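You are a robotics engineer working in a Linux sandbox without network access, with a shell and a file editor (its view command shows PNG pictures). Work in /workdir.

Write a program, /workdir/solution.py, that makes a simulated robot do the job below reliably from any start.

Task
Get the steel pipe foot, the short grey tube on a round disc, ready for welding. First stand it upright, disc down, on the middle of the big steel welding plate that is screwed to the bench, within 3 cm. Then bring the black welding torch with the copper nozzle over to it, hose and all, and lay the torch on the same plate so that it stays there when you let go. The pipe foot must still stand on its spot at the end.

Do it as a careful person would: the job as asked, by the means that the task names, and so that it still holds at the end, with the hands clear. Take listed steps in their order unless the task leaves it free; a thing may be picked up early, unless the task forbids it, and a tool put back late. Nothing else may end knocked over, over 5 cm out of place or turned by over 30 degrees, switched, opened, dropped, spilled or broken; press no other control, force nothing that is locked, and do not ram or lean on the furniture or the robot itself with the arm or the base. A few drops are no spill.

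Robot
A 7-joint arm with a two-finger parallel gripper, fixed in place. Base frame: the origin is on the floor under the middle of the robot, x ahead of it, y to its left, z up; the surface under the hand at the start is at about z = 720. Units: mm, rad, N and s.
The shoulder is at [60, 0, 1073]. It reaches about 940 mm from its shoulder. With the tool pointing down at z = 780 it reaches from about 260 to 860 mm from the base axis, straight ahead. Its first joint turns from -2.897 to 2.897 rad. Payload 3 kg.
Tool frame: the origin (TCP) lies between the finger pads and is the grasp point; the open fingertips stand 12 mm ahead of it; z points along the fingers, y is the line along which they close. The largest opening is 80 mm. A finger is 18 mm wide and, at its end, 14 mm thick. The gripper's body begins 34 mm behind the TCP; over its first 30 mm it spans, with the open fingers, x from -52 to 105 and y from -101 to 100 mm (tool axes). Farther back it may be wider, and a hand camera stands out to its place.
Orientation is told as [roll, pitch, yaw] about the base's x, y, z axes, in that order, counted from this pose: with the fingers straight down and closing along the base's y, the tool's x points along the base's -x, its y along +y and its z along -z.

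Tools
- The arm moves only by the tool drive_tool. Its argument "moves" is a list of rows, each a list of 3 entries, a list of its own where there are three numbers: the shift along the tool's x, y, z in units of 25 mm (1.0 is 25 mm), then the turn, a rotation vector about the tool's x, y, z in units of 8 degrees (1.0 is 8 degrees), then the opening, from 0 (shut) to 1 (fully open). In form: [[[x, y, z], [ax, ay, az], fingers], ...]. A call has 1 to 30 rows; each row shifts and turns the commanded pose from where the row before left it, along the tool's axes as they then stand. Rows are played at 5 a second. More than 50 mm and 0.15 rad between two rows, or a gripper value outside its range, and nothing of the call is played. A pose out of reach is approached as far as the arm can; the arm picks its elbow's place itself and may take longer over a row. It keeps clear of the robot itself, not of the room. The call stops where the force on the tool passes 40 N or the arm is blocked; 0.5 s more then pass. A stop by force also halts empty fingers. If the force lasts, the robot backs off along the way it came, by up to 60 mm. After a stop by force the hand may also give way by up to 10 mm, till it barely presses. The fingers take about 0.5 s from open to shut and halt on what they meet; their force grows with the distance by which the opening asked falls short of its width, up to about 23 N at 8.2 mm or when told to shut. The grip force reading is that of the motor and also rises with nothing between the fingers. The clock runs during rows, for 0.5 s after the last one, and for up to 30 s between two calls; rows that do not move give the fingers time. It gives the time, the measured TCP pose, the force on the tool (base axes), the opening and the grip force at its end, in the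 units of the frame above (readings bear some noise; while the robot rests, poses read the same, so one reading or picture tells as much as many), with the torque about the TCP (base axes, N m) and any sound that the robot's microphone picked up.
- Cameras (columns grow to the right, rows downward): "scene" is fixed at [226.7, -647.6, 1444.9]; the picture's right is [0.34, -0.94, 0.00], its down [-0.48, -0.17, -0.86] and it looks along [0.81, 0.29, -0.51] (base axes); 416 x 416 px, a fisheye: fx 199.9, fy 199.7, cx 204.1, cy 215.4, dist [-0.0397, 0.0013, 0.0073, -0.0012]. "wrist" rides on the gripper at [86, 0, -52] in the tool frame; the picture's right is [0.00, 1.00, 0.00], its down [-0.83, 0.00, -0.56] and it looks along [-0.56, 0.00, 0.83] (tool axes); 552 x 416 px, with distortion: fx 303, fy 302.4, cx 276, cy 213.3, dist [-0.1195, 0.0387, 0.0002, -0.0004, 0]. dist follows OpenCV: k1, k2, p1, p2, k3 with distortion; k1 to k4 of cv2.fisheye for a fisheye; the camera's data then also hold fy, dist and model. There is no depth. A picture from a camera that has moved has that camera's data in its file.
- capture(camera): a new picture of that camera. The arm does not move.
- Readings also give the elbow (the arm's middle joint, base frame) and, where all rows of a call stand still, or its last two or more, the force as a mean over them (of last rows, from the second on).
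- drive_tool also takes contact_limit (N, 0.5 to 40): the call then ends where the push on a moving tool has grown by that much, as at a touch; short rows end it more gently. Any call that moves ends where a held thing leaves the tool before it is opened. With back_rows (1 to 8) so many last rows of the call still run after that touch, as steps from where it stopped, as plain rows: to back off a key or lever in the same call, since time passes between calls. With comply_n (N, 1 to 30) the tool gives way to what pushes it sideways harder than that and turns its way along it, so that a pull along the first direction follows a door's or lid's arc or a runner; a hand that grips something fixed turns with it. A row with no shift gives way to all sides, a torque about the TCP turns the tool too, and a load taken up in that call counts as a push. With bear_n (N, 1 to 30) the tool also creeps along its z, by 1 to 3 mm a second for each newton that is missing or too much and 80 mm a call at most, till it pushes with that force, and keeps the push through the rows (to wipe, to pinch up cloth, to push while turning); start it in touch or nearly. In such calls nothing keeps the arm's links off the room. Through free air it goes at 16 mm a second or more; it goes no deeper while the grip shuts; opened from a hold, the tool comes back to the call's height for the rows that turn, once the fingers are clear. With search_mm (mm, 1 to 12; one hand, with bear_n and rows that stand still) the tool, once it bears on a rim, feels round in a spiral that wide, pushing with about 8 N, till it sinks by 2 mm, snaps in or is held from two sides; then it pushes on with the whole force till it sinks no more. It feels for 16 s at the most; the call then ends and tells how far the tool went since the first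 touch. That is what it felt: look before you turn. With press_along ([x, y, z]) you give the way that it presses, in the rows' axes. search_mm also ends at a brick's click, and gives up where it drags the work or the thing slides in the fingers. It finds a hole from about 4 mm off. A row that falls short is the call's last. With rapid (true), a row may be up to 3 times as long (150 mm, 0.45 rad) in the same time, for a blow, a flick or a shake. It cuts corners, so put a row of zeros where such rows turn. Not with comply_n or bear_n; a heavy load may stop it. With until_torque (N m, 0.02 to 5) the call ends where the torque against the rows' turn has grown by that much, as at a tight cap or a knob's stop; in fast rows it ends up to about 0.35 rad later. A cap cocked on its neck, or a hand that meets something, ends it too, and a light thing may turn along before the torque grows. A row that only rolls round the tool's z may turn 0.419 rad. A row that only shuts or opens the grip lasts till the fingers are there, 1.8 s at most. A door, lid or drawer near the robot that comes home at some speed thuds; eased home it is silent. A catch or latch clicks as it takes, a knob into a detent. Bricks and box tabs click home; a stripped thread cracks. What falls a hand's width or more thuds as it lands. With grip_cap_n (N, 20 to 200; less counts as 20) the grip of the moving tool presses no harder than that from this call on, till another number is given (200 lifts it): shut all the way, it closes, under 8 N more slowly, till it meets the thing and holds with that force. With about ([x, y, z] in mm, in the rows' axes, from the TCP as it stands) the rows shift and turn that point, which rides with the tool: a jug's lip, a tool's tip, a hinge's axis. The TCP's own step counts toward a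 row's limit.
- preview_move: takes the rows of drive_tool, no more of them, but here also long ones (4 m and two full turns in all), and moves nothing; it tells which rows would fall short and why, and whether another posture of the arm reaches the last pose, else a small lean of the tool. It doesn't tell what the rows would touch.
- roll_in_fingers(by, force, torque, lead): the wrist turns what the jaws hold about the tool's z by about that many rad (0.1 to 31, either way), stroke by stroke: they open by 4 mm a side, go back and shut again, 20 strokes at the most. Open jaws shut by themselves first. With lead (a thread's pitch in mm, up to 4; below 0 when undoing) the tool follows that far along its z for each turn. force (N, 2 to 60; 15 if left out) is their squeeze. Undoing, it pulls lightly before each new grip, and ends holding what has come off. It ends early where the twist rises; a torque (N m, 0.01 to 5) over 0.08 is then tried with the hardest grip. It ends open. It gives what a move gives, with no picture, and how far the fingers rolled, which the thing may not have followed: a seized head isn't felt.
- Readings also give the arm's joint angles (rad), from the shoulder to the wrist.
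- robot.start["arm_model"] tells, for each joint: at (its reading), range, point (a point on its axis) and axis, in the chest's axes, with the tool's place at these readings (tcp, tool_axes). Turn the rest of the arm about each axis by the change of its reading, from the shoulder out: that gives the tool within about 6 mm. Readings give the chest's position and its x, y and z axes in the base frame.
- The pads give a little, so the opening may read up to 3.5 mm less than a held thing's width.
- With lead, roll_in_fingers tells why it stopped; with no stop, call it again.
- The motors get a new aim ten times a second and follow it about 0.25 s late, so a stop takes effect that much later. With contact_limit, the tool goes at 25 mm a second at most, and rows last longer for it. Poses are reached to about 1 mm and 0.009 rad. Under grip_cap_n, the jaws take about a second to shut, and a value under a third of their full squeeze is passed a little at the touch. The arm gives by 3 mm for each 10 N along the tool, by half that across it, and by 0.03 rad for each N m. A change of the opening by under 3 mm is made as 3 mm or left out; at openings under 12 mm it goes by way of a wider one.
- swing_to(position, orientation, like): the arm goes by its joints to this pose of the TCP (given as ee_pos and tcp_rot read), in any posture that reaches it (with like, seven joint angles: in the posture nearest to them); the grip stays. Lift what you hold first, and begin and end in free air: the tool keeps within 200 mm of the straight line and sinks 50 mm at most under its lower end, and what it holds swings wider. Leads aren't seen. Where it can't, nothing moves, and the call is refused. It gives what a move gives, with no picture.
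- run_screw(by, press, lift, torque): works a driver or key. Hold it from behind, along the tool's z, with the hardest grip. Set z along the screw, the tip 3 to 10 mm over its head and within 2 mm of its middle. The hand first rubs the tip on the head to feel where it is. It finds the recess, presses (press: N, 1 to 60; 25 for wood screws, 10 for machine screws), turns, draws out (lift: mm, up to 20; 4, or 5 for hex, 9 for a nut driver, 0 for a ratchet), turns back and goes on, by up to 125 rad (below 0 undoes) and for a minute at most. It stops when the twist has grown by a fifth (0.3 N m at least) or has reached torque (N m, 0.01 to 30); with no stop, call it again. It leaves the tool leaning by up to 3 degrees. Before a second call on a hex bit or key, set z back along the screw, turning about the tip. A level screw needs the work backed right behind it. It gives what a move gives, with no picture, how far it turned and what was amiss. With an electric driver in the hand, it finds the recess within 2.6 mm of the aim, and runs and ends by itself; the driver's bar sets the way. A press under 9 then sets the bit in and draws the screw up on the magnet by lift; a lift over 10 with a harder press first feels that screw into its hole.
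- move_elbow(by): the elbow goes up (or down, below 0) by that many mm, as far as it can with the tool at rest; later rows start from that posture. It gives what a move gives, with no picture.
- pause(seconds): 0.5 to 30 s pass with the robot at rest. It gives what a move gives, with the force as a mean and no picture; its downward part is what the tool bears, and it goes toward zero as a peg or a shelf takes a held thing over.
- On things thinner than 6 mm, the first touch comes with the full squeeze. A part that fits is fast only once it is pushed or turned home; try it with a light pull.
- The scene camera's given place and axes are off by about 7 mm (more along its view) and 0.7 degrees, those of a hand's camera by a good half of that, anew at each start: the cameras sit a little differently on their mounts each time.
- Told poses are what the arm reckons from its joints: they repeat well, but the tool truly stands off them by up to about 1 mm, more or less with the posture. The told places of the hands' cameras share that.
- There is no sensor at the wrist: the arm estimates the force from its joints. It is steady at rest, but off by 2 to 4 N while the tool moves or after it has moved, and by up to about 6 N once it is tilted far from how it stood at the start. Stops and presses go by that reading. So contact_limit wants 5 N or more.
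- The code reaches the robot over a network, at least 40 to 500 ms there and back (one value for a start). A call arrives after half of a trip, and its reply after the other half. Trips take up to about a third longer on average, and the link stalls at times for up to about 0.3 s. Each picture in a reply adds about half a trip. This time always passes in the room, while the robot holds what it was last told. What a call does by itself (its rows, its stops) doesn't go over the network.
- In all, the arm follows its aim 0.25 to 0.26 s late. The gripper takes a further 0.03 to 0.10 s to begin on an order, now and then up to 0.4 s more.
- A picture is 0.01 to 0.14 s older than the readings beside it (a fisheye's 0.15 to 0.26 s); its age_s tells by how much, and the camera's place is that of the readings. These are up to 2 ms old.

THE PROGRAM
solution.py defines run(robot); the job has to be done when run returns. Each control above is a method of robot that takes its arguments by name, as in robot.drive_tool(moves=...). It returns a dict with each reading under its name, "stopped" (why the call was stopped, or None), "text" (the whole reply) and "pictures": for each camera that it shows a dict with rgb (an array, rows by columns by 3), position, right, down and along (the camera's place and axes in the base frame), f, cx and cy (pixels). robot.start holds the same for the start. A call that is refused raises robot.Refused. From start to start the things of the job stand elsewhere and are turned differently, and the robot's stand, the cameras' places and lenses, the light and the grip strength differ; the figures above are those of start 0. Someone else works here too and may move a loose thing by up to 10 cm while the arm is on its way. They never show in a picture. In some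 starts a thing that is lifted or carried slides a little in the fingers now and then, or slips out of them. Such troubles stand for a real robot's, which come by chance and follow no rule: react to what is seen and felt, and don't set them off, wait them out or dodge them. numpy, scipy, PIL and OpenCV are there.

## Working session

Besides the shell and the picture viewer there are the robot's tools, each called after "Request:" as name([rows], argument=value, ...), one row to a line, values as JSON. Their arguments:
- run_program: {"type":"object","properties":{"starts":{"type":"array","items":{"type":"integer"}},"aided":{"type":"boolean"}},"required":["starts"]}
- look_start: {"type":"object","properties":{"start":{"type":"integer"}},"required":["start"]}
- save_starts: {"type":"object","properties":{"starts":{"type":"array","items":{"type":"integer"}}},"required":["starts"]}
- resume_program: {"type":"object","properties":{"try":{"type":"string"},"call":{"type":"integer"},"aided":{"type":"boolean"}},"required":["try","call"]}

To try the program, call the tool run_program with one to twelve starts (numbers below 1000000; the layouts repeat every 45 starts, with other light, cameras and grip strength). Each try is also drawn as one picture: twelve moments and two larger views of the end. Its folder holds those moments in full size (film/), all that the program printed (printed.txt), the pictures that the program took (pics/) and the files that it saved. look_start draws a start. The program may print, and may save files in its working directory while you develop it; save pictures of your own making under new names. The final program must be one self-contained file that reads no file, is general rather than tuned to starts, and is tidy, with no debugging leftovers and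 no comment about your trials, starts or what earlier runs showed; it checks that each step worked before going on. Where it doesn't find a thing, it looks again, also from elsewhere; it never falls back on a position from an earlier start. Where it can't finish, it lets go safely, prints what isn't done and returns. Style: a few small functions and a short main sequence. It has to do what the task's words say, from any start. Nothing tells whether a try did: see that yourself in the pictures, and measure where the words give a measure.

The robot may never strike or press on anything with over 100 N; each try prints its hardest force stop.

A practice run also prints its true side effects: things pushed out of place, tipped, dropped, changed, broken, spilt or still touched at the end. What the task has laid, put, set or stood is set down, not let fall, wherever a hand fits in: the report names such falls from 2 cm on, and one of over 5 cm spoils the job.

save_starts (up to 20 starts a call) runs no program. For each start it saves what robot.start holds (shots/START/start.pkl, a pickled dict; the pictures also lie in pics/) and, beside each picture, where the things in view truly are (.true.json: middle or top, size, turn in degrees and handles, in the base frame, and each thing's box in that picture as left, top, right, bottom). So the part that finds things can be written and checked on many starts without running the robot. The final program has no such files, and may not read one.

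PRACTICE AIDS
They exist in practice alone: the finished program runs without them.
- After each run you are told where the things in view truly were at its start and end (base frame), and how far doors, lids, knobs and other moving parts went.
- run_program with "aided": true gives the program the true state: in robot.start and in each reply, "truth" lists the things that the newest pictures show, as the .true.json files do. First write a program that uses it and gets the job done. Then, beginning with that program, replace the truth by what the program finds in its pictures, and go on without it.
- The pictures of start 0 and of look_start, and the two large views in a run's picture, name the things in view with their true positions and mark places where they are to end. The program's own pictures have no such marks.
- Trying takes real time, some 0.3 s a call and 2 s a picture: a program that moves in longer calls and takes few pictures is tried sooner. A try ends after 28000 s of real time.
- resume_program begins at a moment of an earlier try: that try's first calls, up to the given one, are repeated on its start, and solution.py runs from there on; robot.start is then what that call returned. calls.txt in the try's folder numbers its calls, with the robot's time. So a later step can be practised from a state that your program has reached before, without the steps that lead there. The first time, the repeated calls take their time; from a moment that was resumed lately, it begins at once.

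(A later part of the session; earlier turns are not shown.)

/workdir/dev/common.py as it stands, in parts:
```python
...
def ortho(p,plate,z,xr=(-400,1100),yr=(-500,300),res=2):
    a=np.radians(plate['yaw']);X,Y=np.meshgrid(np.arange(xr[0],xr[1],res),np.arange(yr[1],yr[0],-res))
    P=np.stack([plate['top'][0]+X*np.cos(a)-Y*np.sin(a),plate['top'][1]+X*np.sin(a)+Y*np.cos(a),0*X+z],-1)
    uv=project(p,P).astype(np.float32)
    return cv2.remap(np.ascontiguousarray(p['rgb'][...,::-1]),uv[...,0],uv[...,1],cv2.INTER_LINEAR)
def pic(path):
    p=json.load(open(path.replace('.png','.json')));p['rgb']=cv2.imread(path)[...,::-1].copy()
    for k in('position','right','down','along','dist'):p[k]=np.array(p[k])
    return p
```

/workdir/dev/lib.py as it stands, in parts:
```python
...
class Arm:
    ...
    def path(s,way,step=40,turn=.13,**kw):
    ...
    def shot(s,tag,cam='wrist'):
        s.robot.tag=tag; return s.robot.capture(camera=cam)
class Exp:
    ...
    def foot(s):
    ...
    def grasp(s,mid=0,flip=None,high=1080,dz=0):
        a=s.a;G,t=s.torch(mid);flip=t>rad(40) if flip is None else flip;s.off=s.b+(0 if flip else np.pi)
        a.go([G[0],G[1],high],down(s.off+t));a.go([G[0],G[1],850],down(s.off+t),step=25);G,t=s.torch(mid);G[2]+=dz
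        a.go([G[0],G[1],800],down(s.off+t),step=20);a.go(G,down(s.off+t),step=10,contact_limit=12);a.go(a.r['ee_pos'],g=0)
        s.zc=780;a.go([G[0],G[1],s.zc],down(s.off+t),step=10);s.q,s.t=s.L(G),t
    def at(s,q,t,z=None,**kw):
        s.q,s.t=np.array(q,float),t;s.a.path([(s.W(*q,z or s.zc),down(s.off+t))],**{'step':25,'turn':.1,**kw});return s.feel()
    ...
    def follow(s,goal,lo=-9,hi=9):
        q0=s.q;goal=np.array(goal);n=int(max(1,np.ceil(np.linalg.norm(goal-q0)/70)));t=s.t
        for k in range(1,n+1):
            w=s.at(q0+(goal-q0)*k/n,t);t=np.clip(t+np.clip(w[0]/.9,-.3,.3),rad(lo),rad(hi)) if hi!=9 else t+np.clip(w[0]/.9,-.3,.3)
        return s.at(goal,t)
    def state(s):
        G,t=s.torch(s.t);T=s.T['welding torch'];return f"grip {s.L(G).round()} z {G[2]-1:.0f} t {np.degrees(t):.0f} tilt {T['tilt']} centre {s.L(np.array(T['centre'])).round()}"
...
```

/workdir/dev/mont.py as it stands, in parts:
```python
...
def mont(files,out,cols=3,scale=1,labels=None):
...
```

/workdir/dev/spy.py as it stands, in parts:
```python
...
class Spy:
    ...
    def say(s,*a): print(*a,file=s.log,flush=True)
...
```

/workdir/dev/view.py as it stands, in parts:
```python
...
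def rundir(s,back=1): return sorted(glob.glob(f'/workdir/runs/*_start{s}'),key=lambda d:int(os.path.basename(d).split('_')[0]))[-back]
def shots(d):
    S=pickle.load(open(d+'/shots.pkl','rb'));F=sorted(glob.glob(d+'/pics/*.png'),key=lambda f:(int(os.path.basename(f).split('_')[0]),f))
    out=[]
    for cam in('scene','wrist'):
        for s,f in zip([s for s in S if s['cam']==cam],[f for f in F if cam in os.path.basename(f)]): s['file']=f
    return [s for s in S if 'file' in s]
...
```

Request:
run_program(starts=[16,8,26], aided=true)

```text
start 16: the program ran to its end; ended at 131 s after 71 calls; force stops 0; side effects: none; picture: runs/010_start16/film.png
truly, at the start (base frame, mm): steel pipe foot middle [493.0, 354.0, 747.0], turned 33.0 degrees; welding plate top [537.0, 665.0, 732.0], turned -45.0 degrees; welding torch middle [702.0, 79.0, 735.0], turned 51.0 degrees
truly, at the end (base frame, mm): steel pipe foot middle [548.0, 642.0, 759.0], turned 47.0 degrees; welding plate top [537.0, 665.0, 732.0], turned -45.0 degrees; welding torch middle [586.0, 459.0, 747.0], turned 0.0 degrees; torch trigger middle [607.0, 468.0, 747.0], slid to -0.0 (shut 0.0, open 5.0); earth magnet middle [724.0, 617.0, 755.0], turned -70.0 degrees; drive wheel middle [894.0, 449.0, 850.0], turned to 0.0 degrees (shut 0.0, open 360.0); bench grinder start button middle [899.0, 334.0, 765.0], slid to -0.0 (shut 0.0, open 5.0); quench pot middle [926.0, 608.0, 773.0], turned -45.0 degrees; bench grinder stop button middle [930.0, 303.0, 765.0], slid to -0.0 (shut 0.0, open 5.0); earth lead middle [929.0, 285.0, 728.0]; steel lug middle [629.0, 870.0, 735.0], turned -30.0 degrees; pliers middle [371.0, 834.0, 728.0], turned 50.0 degrees
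truly, parts that move: torch trigger slides from 0 (shut) to 5 (open) mm: -0 at the start, -0 to 3 on the way, -0 at the end; drive wheel turns from 0 (shut) to 360 (open) degrees: 0 at the start, 0 to 0 on the way, 0 at the end; bench grinder start button slides from 0 (shut) to 5 (open) mm: -0 at the start, -0 to -0 on the way, -0 at the end; bench grinder stop button slides from 0 (shut) to 5 (open) mm: -0 at the start, -0 to -0 on the way, -0 at the end; welder power switch turns from 0 (shut) to 90 (open) degrees: 90 at the start, 90 to 90 on the way, 90 at the end; current dial turns from -60 (shut) to 60 (open) degrees: 0 at the start, 0 to 0 on the way, 0 at the end; upper bench drawer slides from 0 (shut) to 360 (open) mm: 0 at the start, 0 to 0 on the way, 0 at the end

start 8: the program ran to its end; ended at 105 s after 62 calls; force stops 0; side effects: none; picture: runs/010_start8/film.png
truly, at the start (base frame, mm): steel pipe foot middle [487.0, 304.0, 747.0], turned -25.0 degrees; welding plate top [466.0, 594.0, 732.0], turned -45.0 degrees; welding torch middle [774.0, 28.0, 735.0], turned 61.0 degrees; torch trigger middle [776.0, 50.0, 735.0], slid to -0.0 (shut 0.0, open 5.0)
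truly, at the end (base frame, mm): steel pipe foot middle [480.0, 595.0, 759.0], turned 7.0 degrees; welding plate top [466.0, 594.0, 732.0], turned -45.0 degrees; welding torch middle [563.0, 296.0, 735.0], turned 27.0 degrees; torch trigger middle [577.0, 313.0, 736.0], slid to -0.0 (shut 0.0, open 5.0); earth magnet middle [653.0, 546.0, 755.0], turned -70.0 degrees; drive wheel middle [824.0, 379.0, 850.0], turned to 0.0 degrees (shut 0.0, open 360.0); bench grinder start button middle [828.0, 264.0, 765.0], slid to -0.0 (shut 0.0, open 5.0); quench pot middle [855.0, 538.0, 773.0], turned -45.0 degrees; angle iron offcut middle [689.0, 690.0, 735.0], turned -51.0 degrees; earth lead middle [856.0, 215.0, 728.0]
truly, parts that move: torch trigger slides from 0 (shut) to 5 (open) mm: -0 at the start, -0 to 3.5 on the way, -0 at the end; drive wheel turns from 0 (shut) to 360 (open) degrees: 0 at the start, 0 to 0 on the way, 0 at the end; bench grinder start button slides from 0 (shut) to 5 (open) mm: -0 at the start, -0 to -0 on the way, -0 at the end; bench grinder stop button slides from 0 (shut) to 5 (open) mm: -0 at the start, -0 to -0 on the way, -0 at the end; welder power switch turns from 0 (shut) to 90 (open) degrees: 90 at the start, 90 to 90 on the way, 90 at the end; current dial turns from -60 (shut) to 60 (open) degrees: 0 at the start, 0 to 0 on the way, 0 at the end; spool lid turns from 0 (shut) to 100 (open) degrees: -0 at the start, -0 to -0 on the way, -0 at the end; trigger mode switch turns from 0 (shut) to 90 (open) degrees: 0 at the start, 0 to 0 on the way, 0 at the end

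start 26: the program ran to its end; ended at 92 s after 55 calls; force stops 2, the hardest at 55 N; side effects: none; picture: runs/010_start26/film.png
truly, at the start (base frame, mm): steel pipe foot middle [533.0, 262.0, 747.0], turned -52.0 degrees; welding plate top [502.0, 630.0, 732.0], turned -45.0 degrees; welding torch middle [667.0, 36.0, 735.0], turned -40.0 degrees; torch trigger middle [688.0, 29.0, 735.0], slid to -0.0 (shut 0.0, open 5.0)
truly, at the end (base frame, mm): steel pipe foot middle [516.0, 630.0, 759.0], turned -25.0 degrees; welding plate top [502.0, 630.0, 732.0], turned -45.0 degrees; welding torch middle [668.0, 325.0, 738.0], turned -44.0 degrees; earth magnet middle [689.0, 582.0, 755.0], turned -70.0 degrees; torch trigger middle [689.0, 317.0, 737.0], slid to -0.0 (shut 0.0, open 5.0); drive wheel middle [859.0, 414.0, 850.0], turned to 0.0 degrees (shut 0.0, open 360.0); bench grinder start button middle [863.0, 299.0, 765.0], slid to -0.0 (shut 0.0, open 5.0); quench pot middle [891.0, 573.0, 773.0], turned -45.0 degrees; angle iron offcut middle [724.0, 725.0, 735.0], turned -51.0 degrees; bench grinder stop button middle [894.0, 268.0, 765.0], slid to -0.0 (shut 0.0, open 5.0); earth lead middle [893.0, 250.0, 728.0]; steel lug middle [594.0, 835.0, 735.0], turned -30.0 degrees; pliers middle [335.0, 799.0, 728.0], turned 50.0 degrees
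truly, parts that move: torch trigger slides from 0 (shut) to 5 (open) mm: -0 at the start, -0 to -0 on the way, -0 at the end; drive wheel turns from 0 (shut) to 360 (open) degrees: 0 at the start, 0 to 0 on the way, 0 at the end; bench grinder start button slides from 0 (shut) to 5 (open) mm: -0 at the start, -0 to -0 on the way, -0 at the end; bench grinder stop button slides from 0 (shut) to 5 (open) mm: -0 at the start, -0 to -0 on the way, -0 at the end; current dial turns from -60 (shut) to 60 (open) degrees: 0 at the start, 0 to 0 on the way, 0 at the end; welder power switch turns from 0 (shut) to 90 (open) degrees: 90 at the start, 90 to 90 on the way, 90 at the end; trigger mode switch turns from 0 (shut) to 90 (open) degrees: 0 at the start, 0 to 0 on the way, 0 at the end; upper bench drawer slides from 0 (shut) to 360 (open) mm: 0 at the start, 0 to 0 on the way, 0 at the end
```

```bash
cd /workdir/dev; for s in 16 8 26; do echo $s; ./lg $s | grep RESULT | tr -s ' '; done
```

```text
16
RESULT direct air [ 0.23 5.16 -0.07 -5.1 ] down [ 0.31 3.82 0.57 -5.1 ] grip [191. -50.] z 747 t 10 tilt 0 centre [122. -92.] | open [-0.05 4.38 0.99 -1.7 ] | after grip [ 312. -120.] z 735 t 66 tilt 0 centre [ 307. -202.]
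RESULT [ 0.35 6.29 0.64 -5.6 ] [ 0.31 10.11 1.63 -6.1 ] [ 0.3 12.87 0.99 -6.5 ] [ 0.26 16.83 1.27 -6.4 ] [ 0.51 7.5 0.28 -6. ] [ 0.34 2.4 1.84 -5. ] [ 0.37 2.05 0.49 -6.2 ]
RESULT overshoot air [ 0.29 1.56 0.71 -5.9 ] down [ 0.23 2.47 0.78 -5. ] grip [190. -50.] z 748 t 15 tilt 0 centre [124. -98.] | open [-0.16 1.63 -0.92 1.2 ] | after grip [203. -46.] z 747 t 45 tilt 0 centre [ 170. -121.]
8
RESULT direct air [ 0.2 9.19 1.13 -7. ] down [ 0.49 8.56 -1.06 -2.5 ] grip [189. -50.] z 748 t 26 tilt 1 centre [ 134. -110.] | open [ 0.23 6.43 0.21 -2.2 ] | after grip [ 444. -132.] z 735 t 94 tilt 0 centre [ 479. -206.]
RESULT [ 0.86 7.42 0.35 -6.8 ] [ 0.78 11.67 3.18 -7.3 ] [ 0.72 14.28 1.84 -6.9 ] [ 0.36 18.74 0.35 -7.8 ] [ 0.44 8.56 0.92 -7.1 ] [ 0.61 3.68 1.41 -7.1 ] [ 0.6 0.92 1.2 -6.8 ]
RESULT overshoot air [ 0.37 3.46 2.05 -7.1 ] down [ 0.34 4.1 1.56 -2.1 ] grip [191. -49.] z 747 t 20 tilt 0 centre [ 129. -102.] | open [ 0.09 3.39 -0.42 -1.2 ] | after grip [265. -71.] z 736 t 72 tilt 1 centre [ 269. -152.]
26
RESULT direct air [-0.17 7.14 -1.63 -5.9 ] down [-0.05 4.53 -2.4 -3.1 ] grip [189. -49.] z 747 t 5 tilt 0 centre [116. -85.] | open [-0.03 2.55 0.57 -0.4 ] | after grip [374. -64.] z 737 t -4 tilt 1 centre [296. -87.]
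RESULT [-0.17 0.85 -0.28 -0.3 ] [-0.1 1.06 -0.78 0.6 ] [-0.12 0.49 -0.92 0. ] [ 0.05 1.13 -0.42 -0.6 ] [ 0.01 0.57 -0.28 -0.3 ] [ 0.04 0.49 -0.21 0.4 ] [-0.12 -0.14 -1.27 -1.1 ]
RESULT overshoot air [-0.28 0.35 -1.06 -1.1 ] down [-0.07 -0.64 -0.78 0.3 ] grip [375. -64.] z 737 t -4 tilt 1 centre [297. -88.] | open [-0.12 -0.28 -0.57 0.9 ] | after grip [399. -77.] z 736 t 1 tilt 1 centre [ 323. -108.]
```

```bash
cd /workdir; cat > solution.py <<'E'
import sys; sys.path.insert(0,'/workdir/dev')
from lib import *
def run(robot):
    e=Exp(robot);e.foot();e.grasp();say=e.robot.say;a=e.a
    a.shot('scene','scene')
    e.follow((e.q[0]-40,min(e.q[1],-130)),10,120);e.follow((300,-170),10,120)
    def sweep(xs,y,t,z=None):
        say('RESULT',y,t,z,*[f"{x}:{e.at((x,y),rad(t),z)[:2]}" for x in xs],a.r['finger_gap'])
    sweep((300,200,100,0),-170,10);a.shot('scene','scene')
    sweep((100,200,300),-170,10);a.shot('scene','scene')
    sweep((200,100,0,-70,-120,-160),-170,10);a.shot('scene','scene')
    sweep((-100,0,100,200),-170,10);a.shot('scene','scene');sweep((300,400),-170,10);a.shot('scene','scene')
    sweep((300,200,100),-170,10);a.shot('scene','scene')
    sweep((200,100,0,100,200,300),-170,10,1000);a.shot('scene','scene')
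    sweep((200,),-170,10,1000);sweep((200,),-170,10,760);a.shot('scene','scene')
    say('RESULT',e.state())
E
```

```text
(no output)
```

Request:
run_program(starts=[16,5], aided=true)

```text
start 16: the program ran to its end; ended at 141 s after 83 calls; force stops 0; side effects: white rag on the floor; torch is still touched; picture: runs/011_start16/film.png
truly, at the start (base frame, mm): steel pipe foot middle [493.0, 354.0, 747.0], turned 33.0 degrees; welding plate top [537.0, 665.0, 732.0], turned -45.0 degrees; welding torch middle [702.0, 79.0, 735.0], turned 51.0 degrees
truly, at the end (base frame, mm): steel pipe foot middle [547.0, 644.0, 759.0], turned 46.0 degrees; welding plate top [537.0, 665.0, 732.0], turned -45.0 degrees; welding torch middle [494.0, 422.0, 759.0], turned -35.0 degrees; torch trigger middle [515.0, 417.0, 759.0], slid to -0.0 (shut 0.0, open 5.0); earth magnet middle [724.0, 617.0, 755.0], turned -70.0 degrees; earth lead middle [924.0, 285.0, 728.0]; quench pot middle [926.0, 608.0, 773.0], turned -45.0 degrees; angle iron offcut middle [760.0, 760.0, 735.0], turned -51.0 degrees
truly, parts that move: torch trigger slides from 0 (shut) to 5 (open) mm: -0 at the start, -0 to -0 on the way, -0 at the end; drive wheel turns from 0 (shut) to 360 (open) degrees: 0 at the start, 0 to 0 on the way, 0 at the end; bench grinder start button slides from 0 (shut) to 5 (open) mm: -0 at the start, -0 to -0 on the way, -0 at the end; bench grinder stop button slides from 0 (shut) to 5 (open) mm: -0 at the start, -0 to -0 on the way, -0 at the end; welder power switch turns from 0 (shut) to 90 (open) degrees: 90 at the start, 90 to 90 on the way, 90 at the end; current dial turns from -60 (shut) to 60 (open) degrees: 0 at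 the start, 0 to 0 on the way, 0 at the end; upper bench drawer slides from 0 (shut) to 360 (open) mm: 0 at the start, 0 to 0 on the way, 0 at the end

start 5: the program ran to its end; ended at 96 s after 64 calls; force stops 0; side effects: white rag on the floor; torch is still touched; picture: runs/011_start5/film.png
truly, at the start (base frame, mm): steel pipe foot middle [327.0, 266.0, 747.0], turned -102.0 degrees; welding plate top [467.0, 665.0, 732.0], turned -45.0 degrees; welding torch middle [586.0, 258.0, 735.0], turned -41.0 degrees; torch trigger middle [607.0, 251.0, 735.0], slid to -0.0 (shut 0.0, open 5.0)
truly, at the end (base frame, mm): steel pipe foot middle [482.0, 664.0, 759.0], turned -90.0 degrees; welding plate top [467.0, 665.0, 732.0], turned -45.0 degrees; welding torch middle [421.0, 424.0, 759.0], turned -35.0 degrees; torch trigger middle [443.0, 419.0, 759.0], slid to -0.0 (shut 0.0, open 5.0); earth lead middle [853.0, 285.0, 728.0]; quench pot middle [856.0, 608.0, 773.0], turned -45.0 degrees
truly, parts that move: torch trigger slides from 0 (shut) to 5 (open) mm: -0 at the start, -0 to -0 on the way, -0 at the end; drive wheel turns from 0 (shut) to 360 (open) degrees: 0 at the start, 0 to 0 on the way, 0 at the end; bench grinder start button slides from 0 (shut) to 5 (open) mm: -0 at the start, -0 to -0 on the way, -0 at the end; bench grinder stop button slides from 0 (shut) to 5 (open) mm: -0 at the start, -0 to -0 on the way, -0 at the end; welder power switch turns from 0 (shut) to 90 (open) degrees: 90 at the start, 90 to 90 on the way, 90 at the end; current dial turns from -60 (shut) to 60 (open) degrees: 0 at the start, 0 to 0 on the way, 0 at the end
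```

```bash
cd /workdir/dev; for s in 16 5; do echo $s; ./lg $s | grep RESULT | tr -s ' '; done; python3 - <<'E'
from view import *
ims=[];L=[]
for s in (16,5):
    for x in shots(rundir(s))[2:]:
        if x['cam']=='scene': ims.append(ortho(pic(x['file']),x['truth']['welding plate'],728,(-150,1400),(-520,200),2.8));L.append(s)
mont(ims,'t.png',3,1,L)
E
```

```text
16
RESULT -170 10 None 300:[0.35 1.84] 200:[0.47 6.36] 100:[ 0.49 10.68] 0:[ 0.3 11.81] 33.8
RESULT -170 10 None 100:[0.42 5.59] 200:[0.4 2.26] 300:[0.39 1.2 ] 33.8
RESULT -170 10 None 200:[0.49 2.97] 100:[0.26 5.8 ] 0:[0.34 5.02] -70:[0.18 4.53] -120:[0.25 5.8 ] -160:[0.25 4.95] 33.8
RESULT -170 10 None -100:[0.18 4.31] 0:[0.25 3.39] 100:[0.37 3.75] 200:[0.44 1.84] 33.8
RESULT -170 10 None 300:[ 0.32 -0.57] 400:[ 0.11 -1.84] 33.8
RESULT -170 10 None 300:[0.29 1.13] 200:[0.47 2.26] 100:[0.17 3.96] 33.8
RESULT -170 10 1000 200:[0.37 2.9 ] 100:[0.21 4.45] 0:[0.2 3.61] 100:[0.24 3.46] 200:[0.28 3.25] 300:[0.35 1.13] 33.8
RESULT -170 10 1000 200:[0.11 2.69] 33.8
RESULT -170 10 760 200:[0.39 1.27] 33.8
RESULT grip [ 201. -170.] z 759 t 10 tilt 0 centre [ 131. -212.]
5
RESULT -170 10 None 300:[0.02 2.12] 200:[-0.1 6.08] 100:[-0.1 8.49] 0:[ 0.12 11.88] 33.8
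RESULT -170 10 None 100:[-0.12 3.11] 200:[-0.03 0.64] 300:[-0.03 -1.13] 33.8
RESULT -170 10 None 200:[0.09 1.98] 100:[-0.16 6.65] 0:[0. 9.12] -70:[-0.3 5.3] -120:[-0.24 4.31] -160:[-0.21 5.73] 33.8
RESULT -170 10 None -100:[-0.43 2.47] 0:[-0.11 1.91] 100:[-0.14 0.92] 200:[-0.24 0.42] 33.8
RESULT -170 10 None 300:[ 0.07 -1.2 ] 400:[-0.11 -4.45] 33.8
RESULT -170 10 None 300:[-0.02 0.14] 200:[0.01 1.34] 100:[-0.27 5.09] 33.8
RESULT -170 10 1000 200:[0.02 2.62] 100:[-0.22 3.46] 0:[-0.28 3.82] 100:[-0.27 1.2 ] 200:[-0.18 0.35] 300:[-0.05 -0.28] 33.8
RESULT -170 10 1000 200:[-0.04 2.97] 33.8
RESULT -170 10 760 200:[0.07 0.07] 33.8
RESULT grip [ 198. -171.] z 759 t 10 tilt 0 centre [ 128. -213.]
```

View /workdir/dev/t.png

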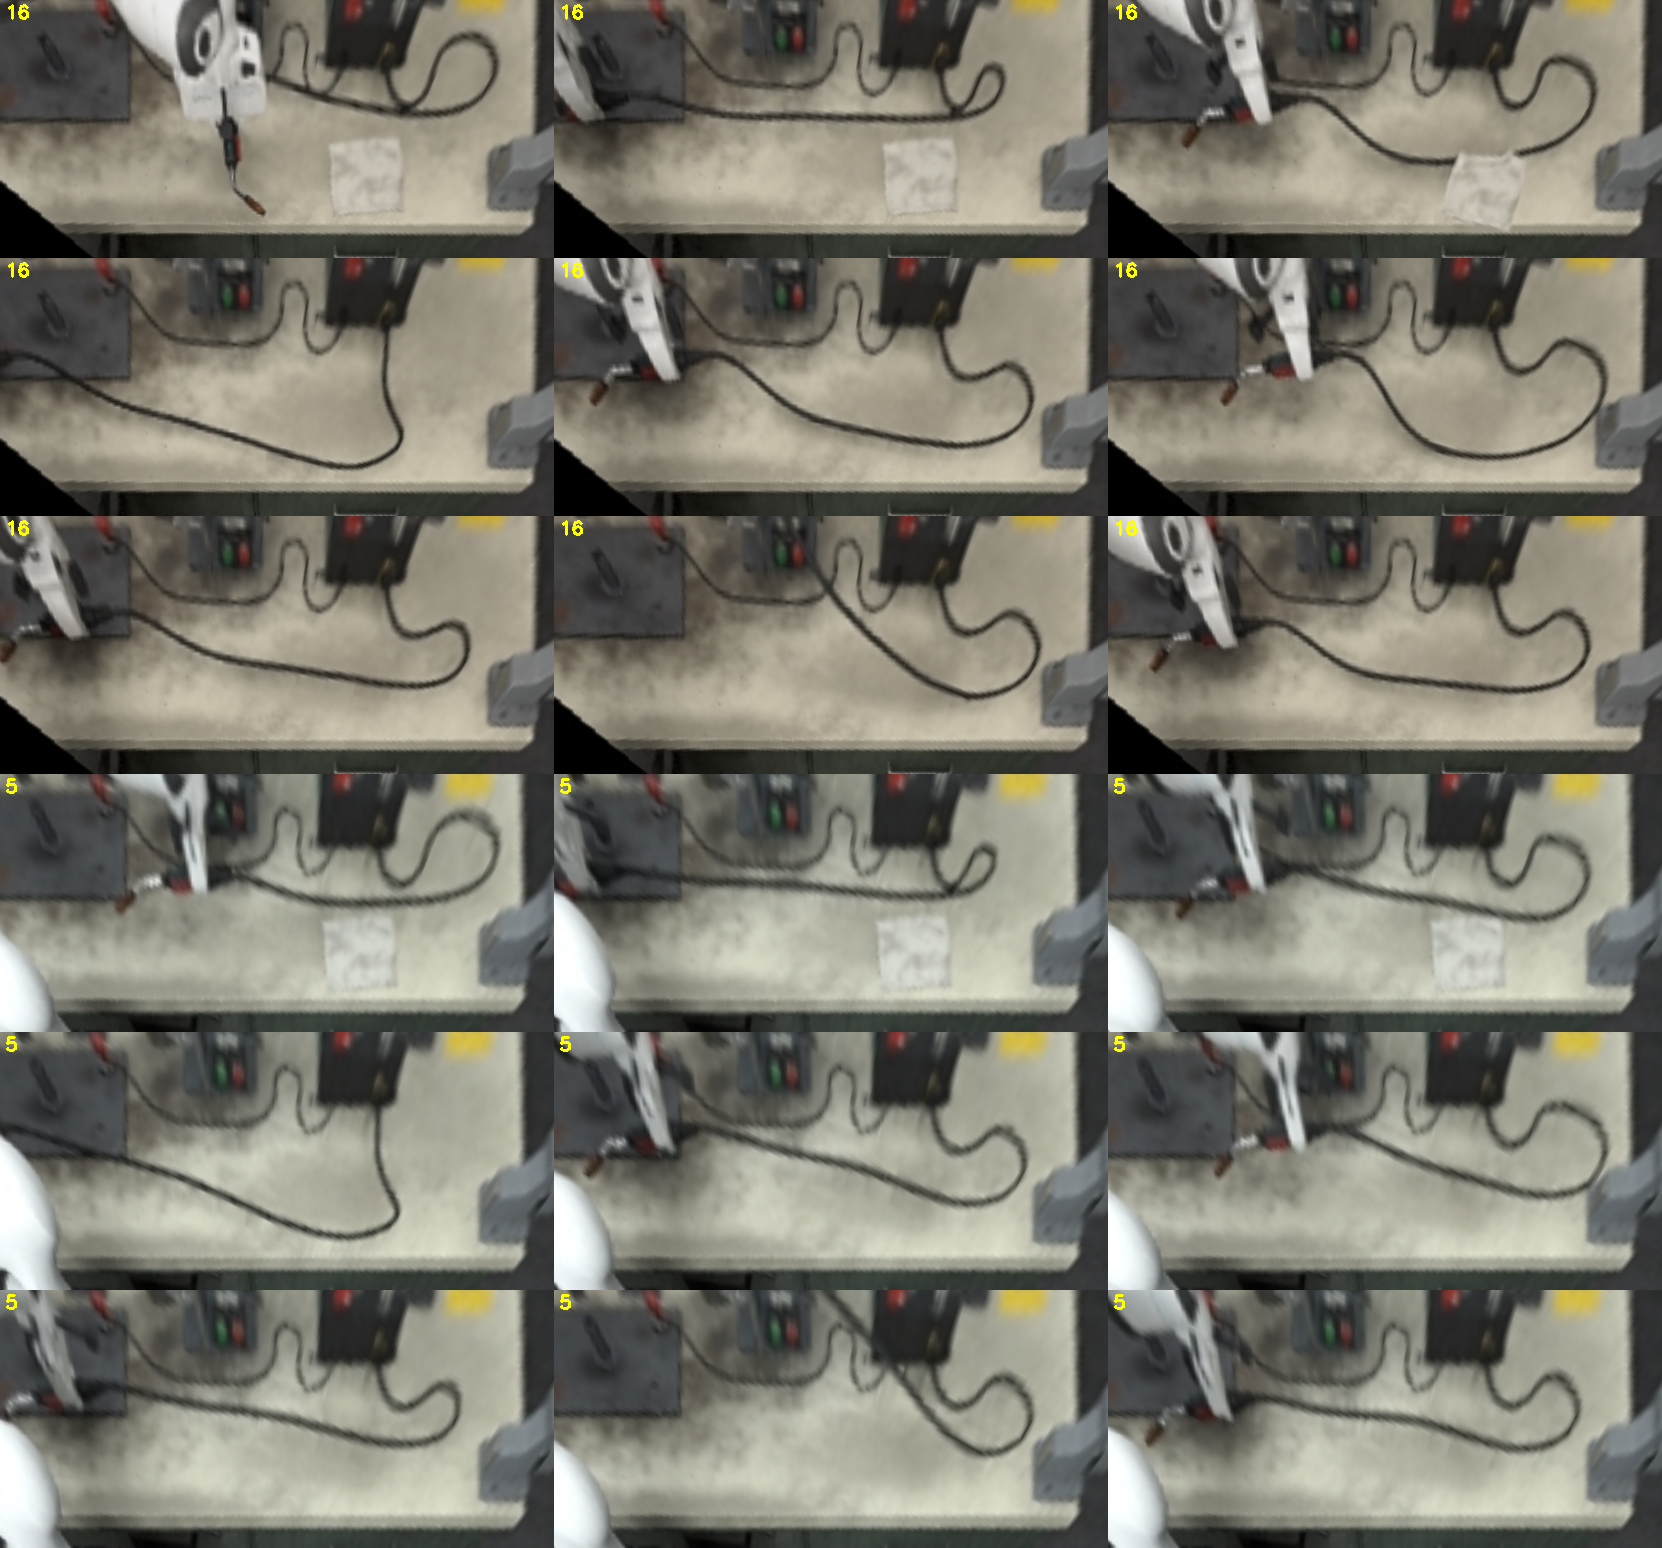

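```bash
cd /workdir/dev; ./lg 34 | tail -8 | cut -c1-200; ./lg 29 | tail -8| cut -c1-200; ./lg 16 | grep -E '99[89]\]|100[01]\]' | head -4 | cut -c1-120; ./lg 16 | grep -n 'left the' | cut -c1-220;  python3 view.py torchfar,torchnear,held 34 29 27 17
```

```text
49s torchnear  [621,240,851] [0,0,65] F [0.6,0.3,1.1] M [0.04,-0.15,-0.01] g 67.8 q7 -1.044   | T [610,216,735] 65 0 F [477,659,759] 0
54s torchnear  [621,240,737] [0,0,65] F [0.7,-1.7,1.8] M [0.31,-0.01,-0.16] g 67.8 q7 -1.126   | T [610,216,735] 65 0 F [477,659,759] 0
56s scene  [621,240,737] [0,0,65] F [1.0,-1.1,1.2] M [0.25,-0.23,0.0] g 33.8 q7 -1.131   | T [610,216,735] 65 0 F [477,659,759] 0
58s scene  [621,241,780] [0,0,65] F [0.3,0.0,-5.9] M [0.08,0.09,-0.1] g 33.8 q7 -1.084   | T [610,216,778] 65 0 F [477,659,759] 0
59s held  [594,268,780] [0,0,65] F [2.6,-1.4,-4.3] M [0.22,0.52,-0.05] g 33.8 q7 -1.026   | T [583,244,778] 65 0 F [477,659,759] 0
61s held  [569,315,779] [0,0,61] F [0.7,-1.1,-5.4] M [0.17,-0.06,-0.14] g 33.8 q7 -0.885   | T [556,292,778] 61 0 F [477,659,759] 0
62s held  [545,361,781] [0,0,49] F [1.9,-2.0,1.0] M [0.27,0.19,-0.01] g 0 q7 -0.604 row 3: the held thing left the tool; the commanded pose is   | T [533,312,737] 52 6 F [477,659,759] 0
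RESULT lost
47s torchnear  [759,124,850] [0,0,-98] F [-0.2,0.3,-1.0] M [0.11,0.1,0.13] g 67.6 q7 1.651   | T [756,97,742] 82 32 F [516,628,759] 0
52s torchnear  [759,124,744] [0,0,-98] F [0.9,0.6,-0.7] M [0.05,0.21,0.01] g 67.6 q7 1.614   | T [756,97,742] 82 32 F [516,628,759] 0
54s scene  [759,124,743] [0,0,-98] F [1.0,0.4,-0.9] M [0.03,0.22,0.01] g 44.5 q7 1.614   | T [756,97,742] 83 32 F [516,628,759] 0
55s scene  [760,124,780] [0,0,-98] F [-0.4,1.2,-7.2] M [-0.1,-0.15,-0.02] g 44.5 q7 1.625   | T [757,97,778] 83 31 F [516,628,759] 0
56s held  [721,141,780] [0,0,-98] F [1.1,0.9,-7.0] M [-0.08,0.17,-0.01] g 44.5 q7 1.628   | T [718,115,779] 83 32 F [516,628,759] 0
57s held  [680,181,780] [0,0,-99] F [1.3,1.0,-7.1] M [-0.06,0.06,0.09] g 44.5 q7 1.693   | T [676,155,779] 82 32 F [516,628,759] 0
58s held  [640,224,780] [0,0,-92] F [0.1,0.7,-0.7] M [0.1,-0.02,0.02] g 0 q7 1.66 row 3: the held thing left the tool; the commanded pose is   | T [709,152,742] 106 34 F [516,628,759] 0
RESULT lost
125s scene  [571,403,1000] [0,0,-35] F [2.7,-1.4,-6.8] M [0.35,-0.23,0.37] g 33.8 q7 1.134   | T [550,418,999] -35 0 F [
127s scene  [503,473,1000] [0,0,-35] F [3.4,-2.9,-7.9] M [0.35,-0.06,0.21] g 33.8 q7 1.306   | T [482,488,999] -35 0 F [
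129s scene  [430,544,999] [0,0,-35] F [2.5,-2.6,-6.4] M [0.38,-0.16,0.2] g 33.8 q7 1.454   | T [409,559,999] -35 0 F [54
131s scene  [502,476,1001] [0,0,-35] F [2.7,-2.2,-7.0] M [0.26,-0.25,0.24] g 33.8 q7 1.297   | T [481,490,1000] -35 0 F 
```

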